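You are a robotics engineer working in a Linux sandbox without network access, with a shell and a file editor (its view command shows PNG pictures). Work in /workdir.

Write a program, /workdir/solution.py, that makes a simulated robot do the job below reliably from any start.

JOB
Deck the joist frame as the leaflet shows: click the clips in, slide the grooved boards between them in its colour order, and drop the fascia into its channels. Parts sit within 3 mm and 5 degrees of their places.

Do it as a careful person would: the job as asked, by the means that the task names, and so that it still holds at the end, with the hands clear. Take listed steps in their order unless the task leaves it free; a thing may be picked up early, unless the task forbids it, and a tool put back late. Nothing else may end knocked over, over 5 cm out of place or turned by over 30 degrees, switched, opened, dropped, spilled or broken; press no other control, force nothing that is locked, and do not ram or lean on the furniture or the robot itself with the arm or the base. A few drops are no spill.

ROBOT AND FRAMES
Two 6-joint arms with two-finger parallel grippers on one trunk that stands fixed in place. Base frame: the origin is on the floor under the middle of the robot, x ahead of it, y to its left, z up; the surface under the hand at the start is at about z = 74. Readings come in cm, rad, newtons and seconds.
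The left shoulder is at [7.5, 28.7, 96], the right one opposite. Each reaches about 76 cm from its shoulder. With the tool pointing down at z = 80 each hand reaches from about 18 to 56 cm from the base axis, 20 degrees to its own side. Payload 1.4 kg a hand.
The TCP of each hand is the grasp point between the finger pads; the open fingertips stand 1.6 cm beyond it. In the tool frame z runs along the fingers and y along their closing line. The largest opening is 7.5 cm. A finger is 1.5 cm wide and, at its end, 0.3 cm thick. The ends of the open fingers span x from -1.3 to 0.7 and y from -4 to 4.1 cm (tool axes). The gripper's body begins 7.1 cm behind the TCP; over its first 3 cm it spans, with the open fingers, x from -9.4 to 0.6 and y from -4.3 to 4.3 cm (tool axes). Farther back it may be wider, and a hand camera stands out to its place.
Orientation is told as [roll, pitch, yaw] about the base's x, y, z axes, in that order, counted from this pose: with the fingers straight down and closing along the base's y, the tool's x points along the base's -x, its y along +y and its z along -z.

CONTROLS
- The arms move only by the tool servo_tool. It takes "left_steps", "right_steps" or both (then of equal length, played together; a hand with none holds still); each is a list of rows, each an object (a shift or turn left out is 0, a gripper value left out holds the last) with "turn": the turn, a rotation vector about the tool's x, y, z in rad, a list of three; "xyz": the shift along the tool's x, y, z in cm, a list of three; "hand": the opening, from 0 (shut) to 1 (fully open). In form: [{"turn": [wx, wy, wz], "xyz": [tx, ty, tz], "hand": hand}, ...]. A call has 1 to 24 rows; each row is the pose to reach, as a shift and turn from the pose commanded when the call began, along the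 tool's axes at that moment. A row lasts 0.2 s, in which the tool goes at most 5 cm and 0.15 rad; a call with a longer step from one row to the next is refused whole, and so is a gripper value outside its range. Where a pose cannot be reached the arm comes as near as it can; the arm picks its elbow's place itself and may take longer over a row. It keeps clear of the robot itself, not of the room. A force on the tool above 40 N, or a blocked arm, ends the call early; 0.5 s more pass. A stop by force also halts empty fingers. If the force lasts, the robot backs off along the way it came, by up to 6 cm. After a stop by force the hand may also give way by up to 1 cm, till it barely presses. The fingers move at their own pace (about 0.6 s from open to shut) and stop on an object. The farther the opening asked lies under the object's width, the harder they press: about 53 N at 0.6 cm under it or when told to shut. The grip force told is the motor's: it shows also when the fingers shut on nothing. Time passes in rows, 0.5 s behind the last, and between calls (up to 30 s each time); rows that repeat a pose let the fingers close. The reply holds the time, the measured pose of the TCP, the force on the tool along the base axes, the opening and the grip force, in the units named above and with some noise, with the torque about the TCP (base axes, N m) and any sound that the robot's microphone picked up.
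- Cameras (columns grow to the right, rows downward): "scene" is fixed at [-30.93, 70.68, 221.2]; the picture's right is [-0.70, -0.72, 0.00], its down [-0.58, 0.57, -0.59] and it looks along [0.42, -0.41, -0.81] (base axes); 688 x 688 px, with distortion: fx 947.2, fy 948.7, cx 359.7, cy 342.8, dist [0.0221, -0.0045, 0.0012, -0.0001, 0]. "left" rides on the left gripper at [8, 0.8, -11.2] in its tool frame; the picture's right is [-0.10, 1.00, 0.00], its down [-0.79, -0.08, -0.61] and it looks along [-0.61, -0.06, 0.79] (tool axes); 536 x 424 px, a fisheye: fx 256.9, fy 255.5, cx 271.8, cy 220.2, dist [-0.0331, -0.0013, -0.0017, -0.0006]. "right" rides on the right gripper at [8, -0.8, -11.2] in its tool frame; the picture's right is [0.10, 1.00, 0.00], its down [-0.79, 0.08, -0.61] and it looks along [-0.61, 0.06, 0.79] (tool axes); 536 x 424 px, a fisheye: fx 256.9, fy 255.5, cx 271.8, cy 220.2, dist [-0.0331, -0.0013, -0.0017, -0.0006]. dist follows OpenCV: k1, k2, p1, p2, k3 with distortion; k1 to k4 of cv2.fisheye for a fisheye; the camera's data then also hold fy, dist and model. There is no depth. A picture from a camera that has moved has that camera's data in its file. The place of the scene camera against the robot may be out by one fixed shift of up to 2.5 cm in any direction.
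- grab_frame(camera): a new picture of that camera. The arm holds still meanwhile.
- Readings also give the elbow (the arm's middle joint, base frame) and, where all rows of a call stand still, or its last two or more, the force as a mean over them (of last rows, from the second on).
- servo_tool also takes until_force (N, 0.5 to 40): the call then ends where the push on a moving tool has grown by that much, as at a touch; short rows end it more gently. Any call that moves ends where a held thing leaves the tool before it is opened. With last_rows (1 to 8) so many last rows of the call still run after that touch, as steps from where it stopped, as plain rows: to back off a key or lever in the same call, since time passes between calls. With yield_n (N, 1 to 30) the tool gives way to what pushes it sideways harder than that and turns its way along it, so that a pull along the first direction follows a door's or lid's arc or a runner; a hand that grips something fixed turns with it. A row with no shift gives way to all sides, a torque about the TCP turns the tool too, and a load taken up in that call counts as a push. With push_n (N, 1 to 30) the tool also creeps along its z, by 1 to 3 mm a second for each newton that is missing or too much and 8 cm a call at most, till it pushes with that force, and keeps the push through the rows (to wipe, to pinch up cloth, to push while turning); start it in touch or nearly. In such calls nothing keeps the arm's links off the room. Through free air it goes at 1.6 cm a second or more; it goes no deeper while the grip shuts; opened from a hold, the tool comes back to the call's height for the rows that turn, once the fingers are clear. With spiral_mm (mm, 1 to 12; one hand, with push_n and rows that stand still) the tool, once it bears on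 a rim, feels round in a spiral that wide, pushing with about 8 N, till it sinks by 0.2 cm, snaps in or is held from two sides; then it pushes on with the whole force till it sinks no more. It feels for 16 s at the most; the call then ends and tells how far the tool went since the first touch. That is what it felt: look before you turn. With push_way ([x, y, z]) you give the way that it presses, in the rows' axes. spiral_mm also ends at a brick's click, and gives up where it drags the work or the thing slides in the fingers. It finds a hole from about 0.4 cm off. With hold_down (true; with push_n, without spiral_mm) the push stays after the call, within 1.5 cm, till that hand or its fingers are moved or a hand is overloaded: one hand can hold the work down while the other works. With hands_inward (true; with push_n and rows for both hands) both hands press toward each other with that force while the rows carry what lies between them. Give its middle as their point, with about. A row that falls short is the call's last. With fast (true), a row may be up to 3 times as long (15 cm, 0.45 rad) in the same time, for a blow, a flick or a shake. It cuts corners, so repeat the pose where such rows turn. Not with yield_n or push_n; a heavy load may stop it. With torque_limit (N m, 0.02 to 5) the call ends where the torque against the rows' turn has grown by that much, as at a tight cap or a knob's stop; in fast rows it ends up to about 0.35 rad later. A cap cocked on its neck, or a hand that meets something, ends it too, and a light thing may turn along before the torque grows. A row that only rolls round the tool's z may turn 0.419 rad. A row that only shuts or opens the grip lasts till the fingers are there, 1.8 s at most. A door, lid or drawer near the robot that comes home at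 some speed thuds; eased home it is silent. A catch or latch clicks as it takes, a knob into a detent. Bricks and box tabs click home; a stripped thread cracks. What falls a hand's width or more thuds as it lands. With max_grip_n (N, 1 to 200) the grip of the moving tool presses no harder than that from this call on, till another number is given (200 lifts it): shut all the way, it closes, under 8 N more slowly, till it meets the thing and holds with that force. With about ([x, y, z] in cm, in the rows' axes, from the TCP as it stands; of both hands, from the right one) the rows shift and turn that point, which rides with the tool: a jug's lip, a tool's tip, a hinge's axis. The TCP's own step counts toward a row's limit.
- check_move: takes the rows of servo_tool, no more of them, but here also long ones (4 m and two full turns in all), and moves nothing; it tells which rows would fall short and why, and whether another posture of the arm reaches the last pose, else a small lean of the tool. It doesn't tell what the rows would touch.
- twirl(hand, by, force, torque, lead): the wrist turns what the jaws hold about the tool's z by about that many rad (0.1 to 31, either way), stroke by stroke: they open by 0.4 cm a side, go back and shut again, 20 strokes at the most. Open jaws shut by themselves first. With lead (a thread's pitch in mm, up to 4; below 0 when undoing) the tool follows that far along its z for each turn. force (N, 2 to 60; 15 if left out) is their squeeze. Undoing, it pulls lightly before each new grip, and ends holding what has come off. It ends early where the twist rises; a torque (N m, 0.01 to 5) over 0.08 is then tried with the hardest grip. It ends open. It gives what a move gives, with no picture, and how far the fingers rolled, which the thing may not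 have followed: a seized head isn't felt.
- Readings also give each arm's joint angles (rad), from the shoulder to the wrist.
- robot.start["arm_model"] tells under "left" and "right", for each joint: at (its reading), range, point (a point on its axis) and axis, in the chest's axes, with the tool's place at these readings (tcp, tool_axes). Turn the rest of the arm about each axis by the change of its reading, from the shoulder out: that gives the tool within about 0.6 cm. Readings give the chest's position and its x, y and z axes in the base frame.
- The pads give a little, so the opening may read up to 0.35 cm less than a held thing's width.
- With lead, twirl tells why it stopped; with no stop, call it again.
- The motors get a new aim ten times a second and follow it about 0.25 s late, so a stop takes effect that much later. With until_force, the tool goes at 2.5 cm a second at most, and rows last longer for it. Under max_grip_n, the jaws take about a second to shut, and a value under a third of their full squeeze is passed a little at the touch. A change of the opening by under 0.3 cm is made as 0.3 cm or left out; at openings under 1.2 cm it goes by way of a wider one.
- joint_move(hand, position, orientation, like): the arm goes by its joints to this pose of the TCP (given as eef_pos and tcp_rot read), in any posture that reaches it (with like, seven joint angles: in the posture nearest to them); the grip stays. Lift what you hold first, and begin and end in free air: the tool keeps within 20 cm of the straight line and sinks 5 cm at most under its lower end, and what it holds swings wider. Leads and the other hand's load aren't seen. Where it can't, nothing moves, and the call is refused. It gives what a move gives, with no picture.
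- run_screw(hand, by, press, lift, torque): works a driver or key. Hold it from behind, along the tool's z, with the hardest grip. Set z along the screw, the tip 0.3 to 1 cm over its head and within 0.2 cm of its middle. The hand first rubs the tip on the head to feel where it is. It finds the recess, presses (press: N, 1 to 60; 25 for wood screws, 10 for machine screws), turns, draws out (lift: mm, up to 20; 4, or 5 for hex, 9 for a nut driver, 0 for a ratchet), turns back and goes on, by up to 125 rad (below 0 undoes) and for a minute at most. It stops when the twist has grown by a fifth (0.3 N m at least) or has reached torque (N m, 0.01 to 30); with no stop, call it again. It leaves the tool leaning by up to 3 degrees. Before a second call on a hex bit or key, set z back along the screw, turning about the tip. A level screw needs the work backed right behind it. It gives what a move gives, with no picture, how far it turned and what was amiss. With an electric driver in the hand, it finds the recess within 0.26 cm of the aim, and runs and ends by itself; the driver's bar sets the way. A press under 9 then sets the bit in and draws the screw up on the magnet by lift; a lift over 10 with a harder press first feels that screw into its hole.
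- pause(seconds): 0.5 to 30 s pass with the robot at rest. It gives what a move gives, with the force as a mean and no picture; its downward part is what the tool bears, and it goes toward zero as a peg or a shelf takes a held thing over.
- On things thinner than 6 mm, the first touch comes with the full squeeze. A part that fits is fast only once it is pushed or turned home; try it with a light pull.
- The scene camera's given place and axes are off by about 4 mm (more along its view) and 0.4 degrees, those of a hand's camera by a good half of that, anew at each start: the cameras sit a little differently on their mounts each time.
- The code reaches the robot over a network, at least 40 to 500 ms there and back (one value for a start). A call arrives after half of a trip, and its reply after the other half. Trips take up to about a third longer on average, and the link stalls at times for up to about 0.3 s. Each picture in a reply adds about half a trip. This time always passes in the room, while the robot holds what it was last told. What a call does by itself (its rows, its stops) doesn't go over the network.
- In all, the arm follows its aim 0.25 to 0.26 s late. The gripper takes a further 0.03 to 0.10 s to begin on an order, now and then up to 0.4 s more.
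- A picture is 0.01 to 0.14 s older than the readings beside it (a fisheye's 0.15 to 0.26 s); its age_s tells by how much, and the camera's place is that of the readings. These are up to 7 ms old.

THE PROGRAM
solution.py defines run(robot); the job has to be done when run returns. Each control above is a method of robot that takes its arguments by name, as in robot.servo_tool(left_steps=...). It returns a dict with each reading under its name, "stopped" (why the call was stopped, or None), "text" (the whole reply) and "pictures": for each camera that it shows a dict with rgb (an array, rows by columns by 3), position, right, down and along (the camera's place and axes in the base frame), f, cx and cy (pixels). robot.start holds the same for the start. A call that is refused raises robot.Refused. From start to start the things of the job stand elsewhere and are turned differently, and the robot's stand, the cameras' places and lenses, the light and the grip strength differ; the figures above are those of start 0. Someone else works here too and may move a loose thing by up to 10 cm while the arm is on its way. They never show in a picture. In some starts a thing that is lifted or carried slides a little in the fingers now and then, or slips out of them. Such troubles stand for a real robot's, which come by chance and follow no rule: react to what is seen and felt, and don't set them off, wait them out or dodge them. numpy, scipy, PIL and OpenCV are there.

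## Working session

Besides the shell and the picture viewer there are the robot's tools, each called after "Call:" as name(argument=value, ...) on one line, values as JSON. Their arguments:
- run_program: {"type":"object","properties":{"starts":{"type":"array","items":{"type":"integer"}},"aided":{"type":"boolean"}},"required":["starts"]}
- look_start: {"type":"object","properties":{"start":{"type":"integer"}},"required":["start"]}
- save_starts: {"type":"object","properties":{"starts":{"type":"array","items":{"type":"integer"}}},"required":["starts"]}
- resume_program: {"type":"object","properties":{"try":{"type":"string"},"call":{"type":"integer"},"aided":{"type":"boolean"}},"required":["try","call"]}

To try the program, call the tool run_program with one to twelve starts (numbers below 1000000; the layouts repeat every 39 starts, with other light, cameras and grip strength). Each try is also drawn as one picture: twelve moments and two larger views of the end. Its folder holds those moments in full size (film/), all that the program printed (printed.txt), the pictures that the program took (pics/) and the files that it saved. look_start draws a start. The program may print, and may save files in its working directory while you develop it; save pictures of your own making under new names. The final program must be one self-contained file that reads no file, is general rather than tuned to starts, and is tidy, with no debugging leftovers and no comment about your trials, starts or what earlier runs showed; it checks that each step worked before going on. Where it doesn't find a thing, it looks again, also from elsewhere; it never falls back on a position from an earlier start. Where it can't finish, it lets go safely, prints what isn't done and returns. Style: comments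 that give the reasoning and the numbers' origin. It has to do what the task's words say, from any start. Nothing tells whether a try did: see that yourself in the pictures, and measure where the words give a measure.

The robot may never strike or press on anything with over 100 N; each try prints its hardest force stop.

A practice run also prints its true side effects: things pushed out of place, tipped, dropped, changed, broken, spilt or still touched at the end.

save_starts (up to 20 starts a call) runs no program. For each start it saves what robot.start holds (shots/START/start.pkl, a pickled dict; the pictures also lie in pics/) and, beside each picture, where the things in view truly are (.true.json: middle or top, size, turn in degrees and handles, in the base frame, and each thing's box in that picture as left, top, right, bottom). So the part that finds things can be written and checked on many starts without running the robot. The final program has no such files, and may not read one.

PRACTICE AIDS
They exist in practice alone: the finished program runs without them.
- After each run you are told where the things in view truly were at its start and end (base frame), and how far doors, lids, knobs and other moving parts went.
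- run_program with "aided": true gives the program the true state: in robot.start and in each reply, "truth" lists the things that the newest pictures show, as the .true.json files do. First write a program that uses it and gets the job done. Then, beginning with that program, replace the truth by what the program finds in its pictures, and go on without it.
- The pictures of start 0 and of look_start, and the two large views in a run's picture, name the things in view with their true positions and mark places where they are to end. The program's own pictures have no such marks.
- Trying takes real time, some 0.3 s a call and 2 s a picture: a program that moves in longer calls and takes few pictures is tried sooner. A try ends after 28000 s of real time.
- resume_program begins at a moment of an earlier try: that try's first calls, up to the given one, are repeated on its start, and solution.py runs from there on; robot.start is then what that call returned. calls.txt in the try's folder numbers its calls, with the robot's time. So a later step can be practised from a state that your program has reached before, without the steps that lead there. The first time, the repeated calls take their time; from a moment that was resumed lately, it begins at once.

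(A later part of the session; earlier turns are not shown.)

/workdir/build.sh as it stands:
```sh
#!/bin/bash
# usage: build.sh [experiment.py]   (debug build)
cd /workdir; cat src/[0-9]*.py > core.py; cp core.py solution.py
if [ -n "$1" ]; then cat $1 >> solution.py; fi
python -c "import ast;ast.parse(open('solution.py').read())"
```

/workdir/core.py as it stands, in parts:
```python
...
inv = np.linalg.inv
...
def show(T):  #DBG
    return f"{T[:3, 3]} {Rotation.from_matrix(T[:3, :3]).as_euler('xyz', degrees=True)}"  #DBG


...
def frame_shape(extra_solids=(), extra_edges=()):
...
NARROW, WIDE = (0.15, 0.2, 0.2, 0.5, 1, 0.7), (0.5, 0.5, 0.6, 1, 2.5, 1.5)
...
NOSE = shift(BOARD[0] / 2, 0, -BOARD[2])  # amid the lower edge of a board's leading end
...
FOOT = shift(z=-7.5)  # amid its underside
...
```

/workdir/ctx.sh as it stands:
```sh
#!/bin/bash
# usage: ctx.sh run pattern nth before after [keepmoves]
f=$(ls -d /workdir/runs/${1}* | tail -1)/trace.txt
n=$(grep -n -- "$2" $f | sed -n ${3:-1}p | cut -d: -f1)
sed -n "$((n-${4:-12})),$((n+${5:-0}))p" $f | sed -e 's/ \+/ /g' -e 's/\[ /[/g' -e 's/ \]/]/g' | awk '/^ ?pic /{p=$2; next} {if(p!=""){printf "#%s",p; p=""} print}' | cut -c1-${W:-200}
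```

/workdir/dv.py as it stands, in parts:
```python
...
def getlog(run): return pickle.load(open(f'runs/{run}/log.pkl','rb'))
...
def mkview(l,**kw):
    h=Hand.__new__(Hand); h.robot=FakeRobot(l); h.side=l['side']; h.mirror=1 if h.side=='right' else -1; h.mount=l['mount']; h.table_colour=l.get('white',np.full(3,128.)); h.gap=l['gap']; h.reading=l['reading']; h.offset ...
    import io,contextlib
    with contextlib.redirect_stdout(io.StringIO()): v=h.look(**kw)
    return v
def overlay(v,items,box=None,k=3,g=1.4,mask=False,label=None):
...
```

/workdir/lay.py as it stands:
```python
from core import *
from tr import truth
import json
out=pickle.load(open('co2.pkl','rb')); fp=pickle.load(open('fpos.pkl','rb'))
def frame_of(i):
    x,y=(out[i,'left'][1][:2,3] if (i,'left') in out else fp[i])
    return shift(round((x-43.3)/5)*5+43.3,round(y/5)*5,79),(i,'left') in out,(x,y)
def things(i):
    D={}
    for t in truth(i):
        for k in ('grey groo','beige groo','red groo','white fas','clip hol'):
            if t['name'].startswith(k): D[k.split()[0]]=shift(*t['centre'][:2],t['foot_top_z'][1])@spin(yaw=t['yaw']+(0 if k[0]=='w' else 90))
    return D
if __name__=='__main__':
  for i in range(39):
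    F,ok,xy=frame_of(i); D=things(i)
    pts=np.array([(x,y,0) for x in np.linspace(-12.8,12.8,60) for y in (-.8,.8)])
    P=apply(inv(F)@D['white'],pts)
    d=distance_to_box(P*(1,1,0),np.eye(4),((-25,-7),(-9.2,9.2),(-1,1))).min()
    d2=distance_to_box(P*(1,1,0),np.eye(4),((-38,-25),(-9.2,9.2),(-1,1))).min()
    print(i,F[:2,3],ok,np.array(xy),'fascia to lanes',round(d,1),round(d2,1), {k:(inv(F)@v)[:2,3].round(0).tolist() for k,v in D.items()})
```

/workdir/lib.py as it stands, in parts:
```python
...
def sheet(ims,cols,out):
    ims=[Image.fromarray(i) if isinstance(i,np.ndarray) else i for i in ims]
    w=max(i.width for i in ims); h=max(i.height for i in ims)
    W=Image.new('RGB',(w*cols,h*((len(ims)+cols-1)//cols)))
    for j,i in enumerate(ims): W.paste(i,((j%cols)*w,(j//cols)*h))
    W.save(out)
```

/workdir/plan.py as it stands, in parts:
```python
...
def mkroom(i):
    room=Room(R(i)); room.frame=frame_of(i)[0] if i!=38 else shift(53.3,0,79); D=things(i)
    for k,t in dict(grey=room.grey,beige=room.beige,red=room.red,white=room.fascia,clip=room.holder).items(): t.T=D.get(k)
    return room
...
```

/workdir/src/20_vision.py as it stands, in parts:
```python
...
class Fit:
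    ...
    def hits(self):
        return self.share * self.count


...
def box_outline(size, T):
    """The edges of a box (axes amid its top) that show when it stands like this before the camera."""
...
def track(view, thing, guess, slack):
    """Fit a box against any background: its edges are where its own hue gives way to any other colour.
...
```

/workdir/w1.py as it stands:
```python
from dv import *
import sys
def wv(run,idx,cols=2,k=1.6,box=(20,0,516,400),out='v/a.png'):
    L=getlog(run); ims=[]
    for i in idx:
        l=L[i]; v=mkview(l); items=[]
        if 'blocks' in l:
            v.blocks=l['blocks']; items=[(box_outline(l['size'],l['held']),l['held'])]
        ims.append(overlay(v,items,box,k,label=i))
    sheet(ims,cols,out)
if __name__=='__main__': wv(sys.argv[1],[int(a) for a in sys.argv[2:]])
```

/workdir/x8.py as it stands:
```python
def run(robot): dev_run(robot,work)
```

View /workdir/v/a.png

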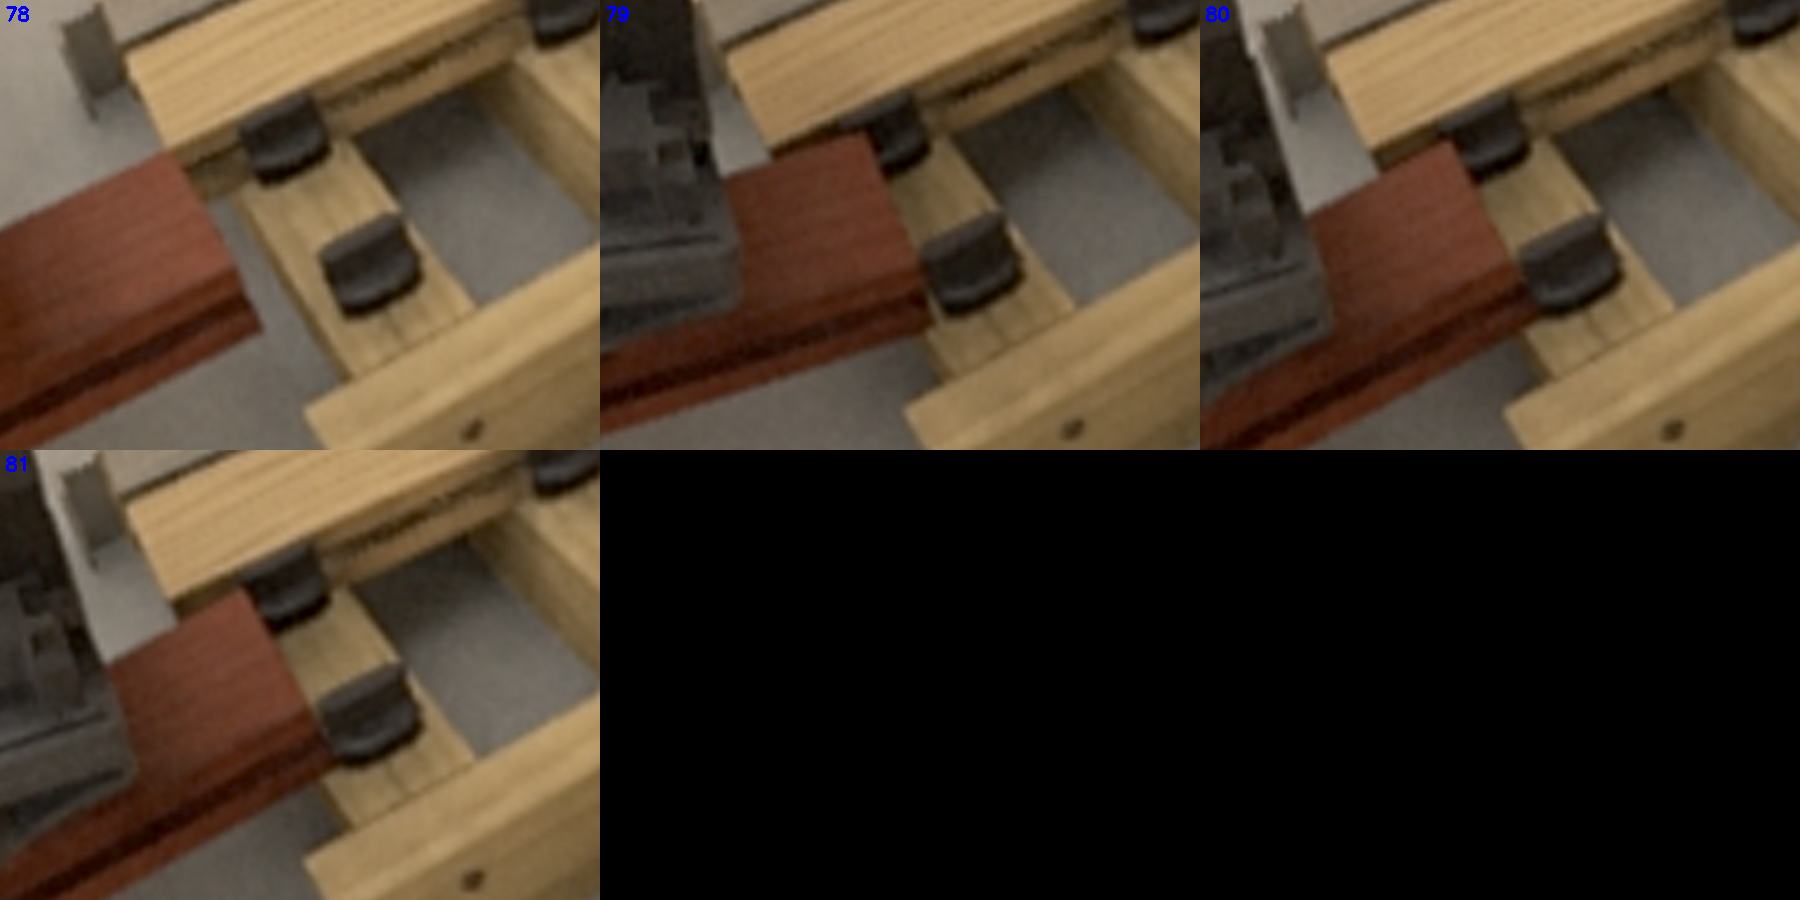

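```bash
cd /workdir && cat q4.py; python w1.py 027_start37 78 79 80 81
```

```text
from dv import *
from plan import mkroom
import sys,re
room=mkroom(3)
for run in sys.argv[1:]:
    L=getlog(run); names={}; cur=None
    for line in open(f'runs/{run}/trace.txt'):
        m=re.match(r'FETCH (\w+)',line)
        if m: cur=m[1]
        m=re.match(r'\s+pic (\d+)',line)
        if m: names[int(m[1])]=cur; last=int(m[1])
        m=re.match(r'\s+watch ([\d.]+)',line)
        if m: L[last]['share']=max(L[last].get('share',0),float(m[1]))
    out=[]
    for i,l in enumerate(L):
        if 'blocks' not in l: continue
        th=getattr(room,names[i]); v=mkview(l); v.blocks=l['blocks']
        f=track(v,th,inv(l['camera'])@l['guess'],l['slack'])
        ends=[(s*th.size[0]/2,0,0) for s in (1,-1)]
        d=apply(inv(l['held'])@f.T,ends)-ends
        sh=box_outline(th.size,f.T); px,n,seen=sh.outline(v,f.T); hu=norm(shade(sample(v.colour,px+2.5*n))[seen][:,1:]-th.colour[1:],axis=1)
        flag=np.abs(d).max()>0.12 or f.share<l['share']-0.06
        if flag: out.append(f"  {i} {names[i]} {l['share']:.2f}>{f.share:.2f} nose{d[0]}")
    print(run,sum('blocks' in l for l in L)); print('\n'.join(out))
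```

View /workdir/v/a.png

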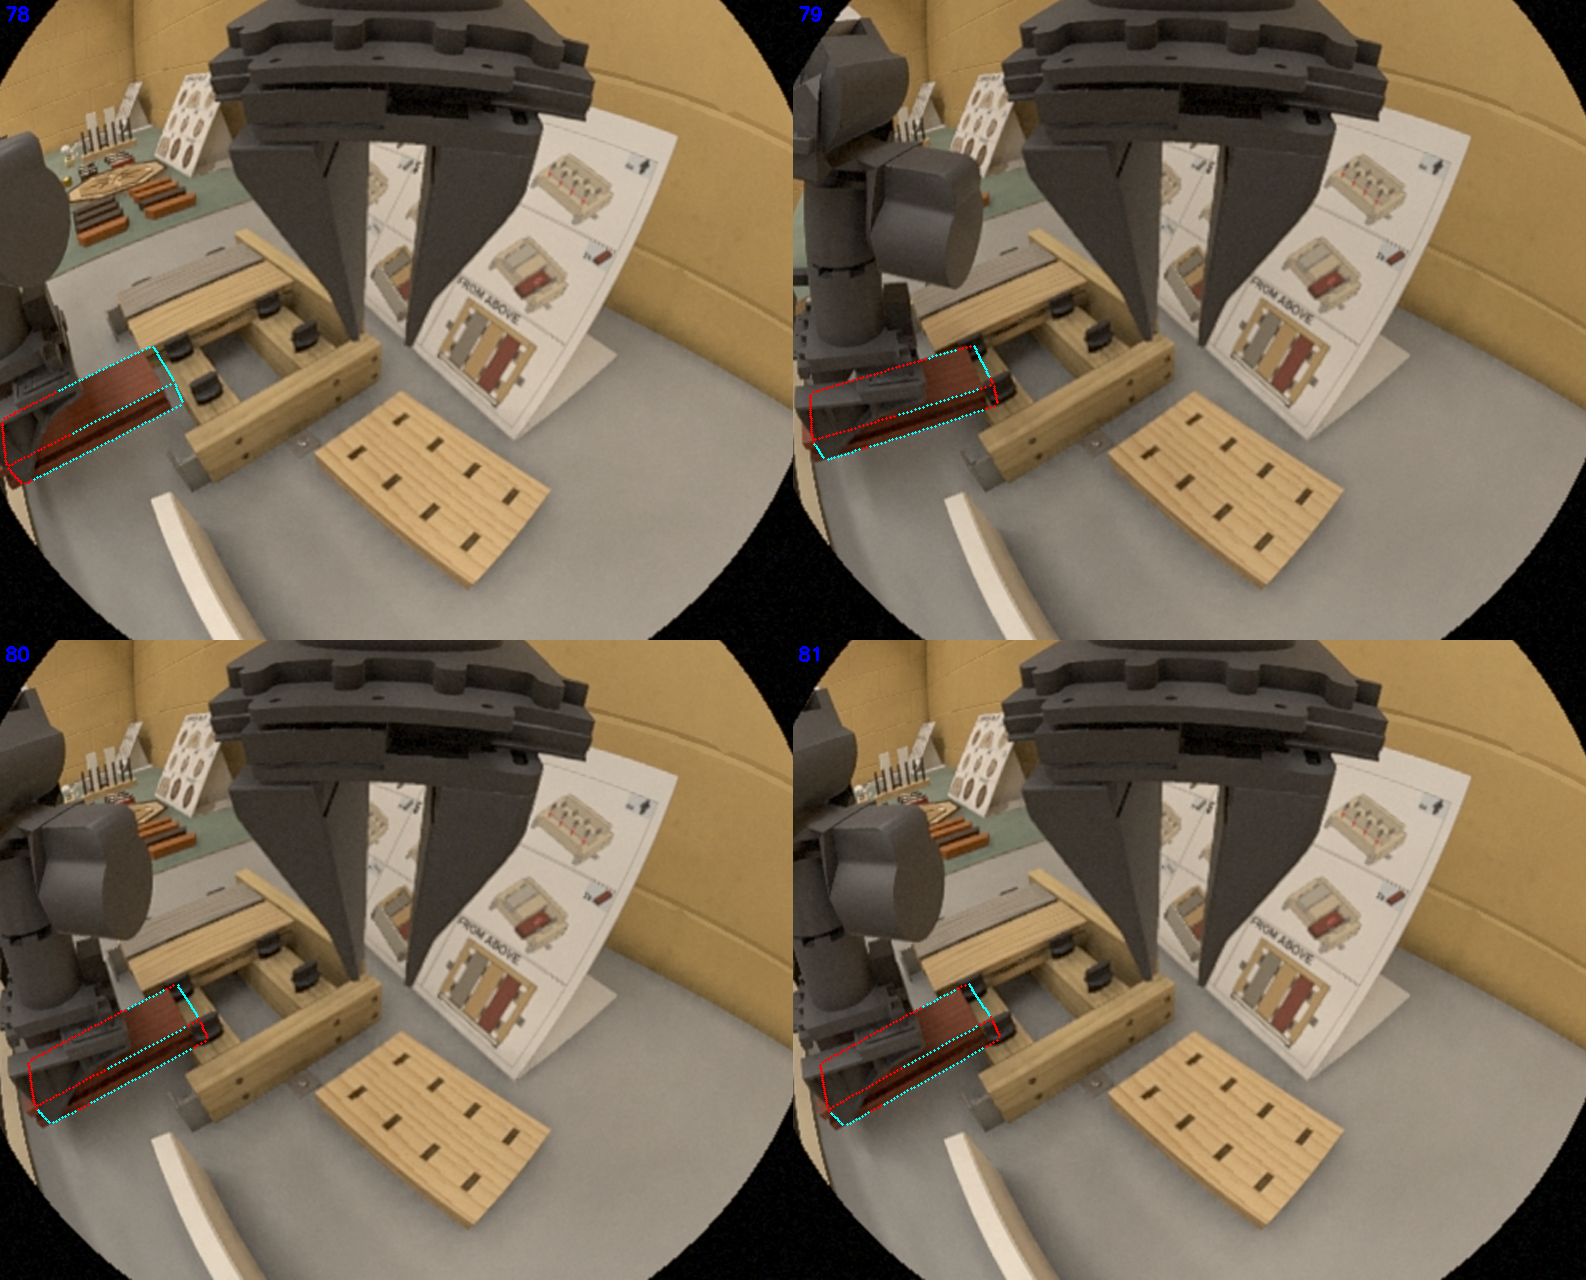

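```bash
cd /workdir && cat dv.py && cat > q7.py <<'E'
from dv import *
from plan import mkroom
import sys
room=mkroom(3); L=getlog(sys.argv[1]); th=getattr(room,sys.argv[2])
for i in map(int,sys.argv[3:]):
    l=L[i]; v=mkview(l); v.blocks=l['blocks']
    print(i,'guess',show(inv(l['frame'])@l['guess']@NOSE))
    for slack in (NARROW,WIDE,(1.2,0.5,0.6,1,4,2)):
        f=track(v,th,inv(l['camera'])@l['guess'],slack)
        print('   ',f'{f.share:.2f}/{f.count} {f.hits():.0f}',show(inv(l['frame'])@l['camera']@f.T@NOSE))
E
./build.sh x8.py; python q7.py 027_start37 red 78 79 80 81 82
```

```text
from core import *
from PIL import Image
from lib import sheet
def getlog(run): return pickle.load(open(f'runs/{run}/log.pkl','rb'))
class FakeRobot:
    def __init__(s,l): s.l=l
    def grab_frame(s,camera): return {'pictures':{camera:s.l['picture']}}
def mkview(l,**kw):
    h=Hand.__new__(Hand); h.robot=FakeRobot(l); h.side=l['side']; h.mirror=1 if h.side=='right' else -1; h.mount=l['mount']; h.table_colour=l.get('white',np.full(3,128.)); h.gap=l['gap']; h.reading=l['reading']; h.offset=np.zeros(3); h.twist=np.eye(3); h.reply={'time_s':0}; h.given_mount=inv(l['reading'])@camera_pose(l['picture'])
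    import io,contextlib
    with contextlib.redirect_stdout(io.StringIO()): v=h.look(**kw)
    return v
def overlay(v,items,box=None,k=3,g=1.4,mask=False,label=None):
    im=(255*(v.rgb/255.)**(1/g)).astype(np.uint8)
    if mask: im[v.free==0]=(im[v.free==0]*.6+np.array([0,0,100])*.4).astype(np.uint8)
    im=cv2.resize(im,None,fx=k,fy=k,interpolation=cv2.INTER_CUBIC)
    for shape,T in items:
        px,n,seen=shape.outline(v,T)
        for (u,w),s in zip(px,seen):
            if abs(u)<2000 and abs(w)<2000: cv2.circle(im,(int((u+.5)*k),int((w+.5)*k)),1,(0,255,255) if s else (255,0,0),-1)
    if box is not None: im=im[int(box[1]*k):int(box[3]*k),int(box[0]*k):int(box[2]*k)]
    im=np.ascontiguousarray(im[::-1,::-1])
    if label is not None: cv2.putText(im,str(label),(5,20),0,.6,(0,0,255),2)
    return im
78 guess [-7.4  -6.37  0.64] [-0.18  0.4   0.21]
    0.87/119 104 [-8.31 -6.32  0.51] [-0.25  1.03  0.62]
    0.87/119 103 [-8.35 -6.35  0.53] [-0.41  1.51  1.08]
    0.87/119 103 [-8.35 -6.36  0.54] [-0.44  1.56  1.13]
79 guess [-5.63 -6.13 -2.92] [ 1.5  15.64 -4.36]
    0.64/78 50 [-5.05 -5.43 -1.72] [ 1.7  10.37 -1.88]
    0.63/98 62 [-4.55 -6.55 -0.62] [ 2.37  8.59 -3.44]
    0.65/91 59 [-3.6  -6.74 -0.61] [ 2.24  7.22 -4.76]
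80 guess [-5.09 -6.23 -0.88] [-0.42 -1.34 -1.39]
    0.84/110 92 [-6.06 -6.35 -0.43] [-0.36 -1.94 -1.24]
    0.81/107 87 [-6.08 -6.54 -0.26] [-0.62 -2.43 -1.79]
    0.82/107 88 [-6.08 -6.55 -0.25] [-0.66 -2.5  -1.87]
81 guess [-5.12 -6.18 -0.44] [-0.16 -1.91  0.17]
    0.62/112 69 [-5.74 -6.43 -0.2 ] [-0.47 -1.37  0.6 ]
    0.86/104 89 [-6.14 -6.39 -0.24] [-0.32 -2.56 -0.47]
    0.86/104 89 [-6.14 -6.41 -0.22] [-0.35 -2.67 -0.58]
82 guess [-5.51 -5.7  -3.4 ] [ 2.75 16.35 -1.44]
    0.11/76 8 [-5.45 -5.47 -3.18] [ 2.72 16.54 -1.53]
    0.78/104 81 [-6.09 -5.86 -0.62] [ 2.84  6.1  -1.87]
    0.80/104 83 [-6.06 -6.27 -0.2 ] [ 3.11  4.32 -3.7 ]
```

```bash
cd /workdir && W=150 ./ctx.sh 027_start15 "FETCH fascia" 1 0 140 | grep -v "^ [lr] t=" | grep -v "^ watch" | head -70
```

```text
FETCH fascia right 3 (0.0, 0) (0.0, 0)
#103 frame 0.96/114 offset [-0.05 0.23 -0.36] twist [-1.2 1.85 -2.52]
 fascia 0.87/135 moved [-0.73 0.04 0.79] [0.42 0.81 -0.1]
 at [22.6 -32.15 81.5] [0. 0. 89.94] twist [-1.2 1.85 -2.52]
#104 frame 0.95/110 offset [0.1 0.29 -0.38] twist [-0.87 1.91 -2.44]
 fascia 0.74/164 moved [3.32 0.25 -1.71] [-1.24 -0.73 -0.09]
 at [22.35 -32.15 81.5] [0. 0. 89.84] twist [-0.87 1.91 -2.44]
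#105 frame 0.91/112 offset [0.06 0.42 -0.41] twist [-1.1 1.79 -2.6]
 fascia 0.71/151 moved [1.74 -0.11 -0.61] [-0.45 0.74 0.02]
 at [22.45 -32.15 81.5] [0. 0. 89.86] twist [-1.1 1.79 -2.6]
 grasp off [0. -0.13 0.12] [-0.12 0.46 0.12]
POST 0.136 apart 4.1 [-14. 15. 21.] lean 35 yaw 0
#106 frame 0.91/57 offset [0.27 -0.17 0.08] twist [1.59 -1.13 0.78]
#107 frame 0.91/57 offset [0.26 -0.13 -0.14] twist [1.42 -1.46 0.82]
 fascia [-9.77 0.23 1.88] [0.01 -0.42 0.31] miss [0.1 0.23 -0. -0.03 0.23 0.]
#108 frame 0.91/65 offset [0.08 -0.34 -0.34] twist [1.72 -2.02 1.1]
#109 frame 0.90/72 offset [0.14 -0.23 -0.23] twist [1.64 -1.79 0.84]
 fascia [-9.62 -0.07 -0.21] [0.15 -0.75 0.23] miss [0.13 -0.07 0.25 0.03 -0.07 0.32]
#110 frame 0.94/62 offset [0.28 -0.22 -0.34] twist [1.62 -1.84 0.76]
 fascia [-8.89 0.77 -1.73] [1.71 -0.78 0.21] miss [0.56 0.78 0.59 0.45 0.76 1.36]
#111 frame 0.88/56 offset [0.09 -0.41 -0.17] twist [1.81 -1.72 1.09]
#112 frame 0.89/55 offset [0.16 -0.37 -0.16] twist [1.72 -1.63 1.05]
 fascia [-9.79 0.09 2.26] [-0.03 -0.52 0.25] miss [0.07 0.09 0.01 -0.04 0.09 -0.01]
#113 frame 0.92/64 offset [0.14 -0.31 -0.32] twist [1.57 -1.9 1.02]
#114 frame 0.93/73 offset [0.14 -0.27 -0.29] twist [1.54 -1.84 0.96]
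 fascia [-9.83 0.14 -0.33] [0.02 -0.83 0.1] miss [-0.1 0.14 0.16 -0.15 0.14 0.17]
#115 frame 0.91/70 offset [0.12 -0.3 -0.53] twist [1.62 -2.31 0.92]
 fascia [-8.88 -0.13 -2.53] [-0.21 -0.75 0.31] miss [0.59 -0.13 0.22 0.45 -0.13 0.13]
#116 frame 0.95/57 offset [0.2 -0.35 0.14] twist [1.8 -1.12 0.9]
#117 frame 0.91/55 offset [0.18 -0.31 -0.03] twist [1.6 -1.36 0.99]
 fascia [-9.72 -0.03 2.42] [-0.14 -0.32 0.3] miss [0.15 -0.03 0.03 0.01 -0.03 -0.03]
#118 frame 0.91/64 offset [0.22 -0.35 -0.23] twist [1.66 -1.68 1.01]
#119 frame 0.92/73 offset [0.18 -0.27 -0.27] twist [1.52 -1.75 0.92]
 fascia [-9.73 -0.02 -0.28] [0.26 -0.91 0.41] miss [0.06 -0.02 0.16 -0.12 -0.02 0.28]
#120 frame 0.91/70 offset [0.24 -0.13 -0.32] twist [1.26 -1.77 0.73]
 fascia [-8.96 -0.09 -2.32] [-0.84 -0.78 -0.01] miss [0.44 -0.09 0.56 0.45 -0.09 0.19]
#121 frame 0.93/58 offset [0.22 -0.34 0.] twist [1.77 -1.33 0.83]
#122 frame 0.91/57 offset [0.25 -0.27 -0.11] twist [1.53 -1.42 0.87]
 fascia [-9.86 0.12 2.13] [0.16 -0.11 -0.02] miss [-0.06 0.12 -0.04 -0.05 0.12 0.04]
#123 frame 0.92/64 offset [0.2 -0.31 -0.2] twist [1.66 -1.67 0.86]
#124 frame 0.94/72 offset [0.18 -0.31 -0.24] twist [1.59 -1.74 0.92]
 fascia [-9.59 0.03 -0.29] [0.34 -0.44 -0.07] miss [0.1 0.03 0.13 0.13 0.03 0.28]
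#125 frame 0.96/74 offset [0.21 -0.19 -0.19] twist [1.39 -1.6 0.78]
 fascia [-9.14 -0.29 -1.47] [-0.63 -0.44 -0.48] miss [0.15 -0.29 1.38 0.37 -0.29 1.09]
#126 frame 0.88/84 offset [0.23 0.01 -0.22] twist [0.92 -1.52 0.66]
 fascia [-9.08 -0.75 -3.2] [-9.5 -1.46 0.29] miss [0.33 -0.57 3.91 0.31 -0.93 -0.32]
Setback: the fascia is not home.
! 582.5 644.7 the fascia is not home
#128 frame 0.75/163 offset [0.08 -0.08 -0.23] twist [1.02 -0.87 0.38]
 frame 0.79/174 offset [0.09 0.04 -0.3] twist [-0.12 1.56 -2.71]
 review fascia []
 review clip holder [1.]
 fascia 0.55/164 like 0.99
 fascia 0.54/164 like 0.99
 fascia 0.50/164 like 0.99
```

```bash
cd /workdir && cat > q8.py <<'E'
from dv import *
from plan import mkroom
import sys
room=mkroom(3); L=getlog(sys.argv[1]); th=room.fascia; ims=[]
for i in map(int,sys.argv[2:]):
    l=L[i]; v=mkview(l); v.blocks=l['blocks']
    f=track(v,th,inv(l['camera'])@l['guess'],WIDE)
    T=inv(l['frame'])@l['camera']@f.T@FOOT
    print(i,'cam',(inv(l['frame'])@l['camera'])[:3,3],f'{f.share:.2f}/{f.count}',show(T))
    fr=frame_shape(l['fittings'])
    ims.append(overlay(v,[(box_outline(th.size,f.T),f.T),(fr,inv(l['camera'])@l['frame'])],(20,20,400,400),2.2,label=i))
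sheet(ims,2,'v/a.png')
E
python q8.py 027_start15 114 115
```

```text
114 cam [-27.47  15.37  25.48] 0.98/179 [-9.83  0.13 -0.34] [-0.82 -0.   90.09]
115 cam [-27.52  15.34  25.13] 0.98/168 [-8.84 -0.17 -2.6 ] [-0.64  0.43 90.13]
```

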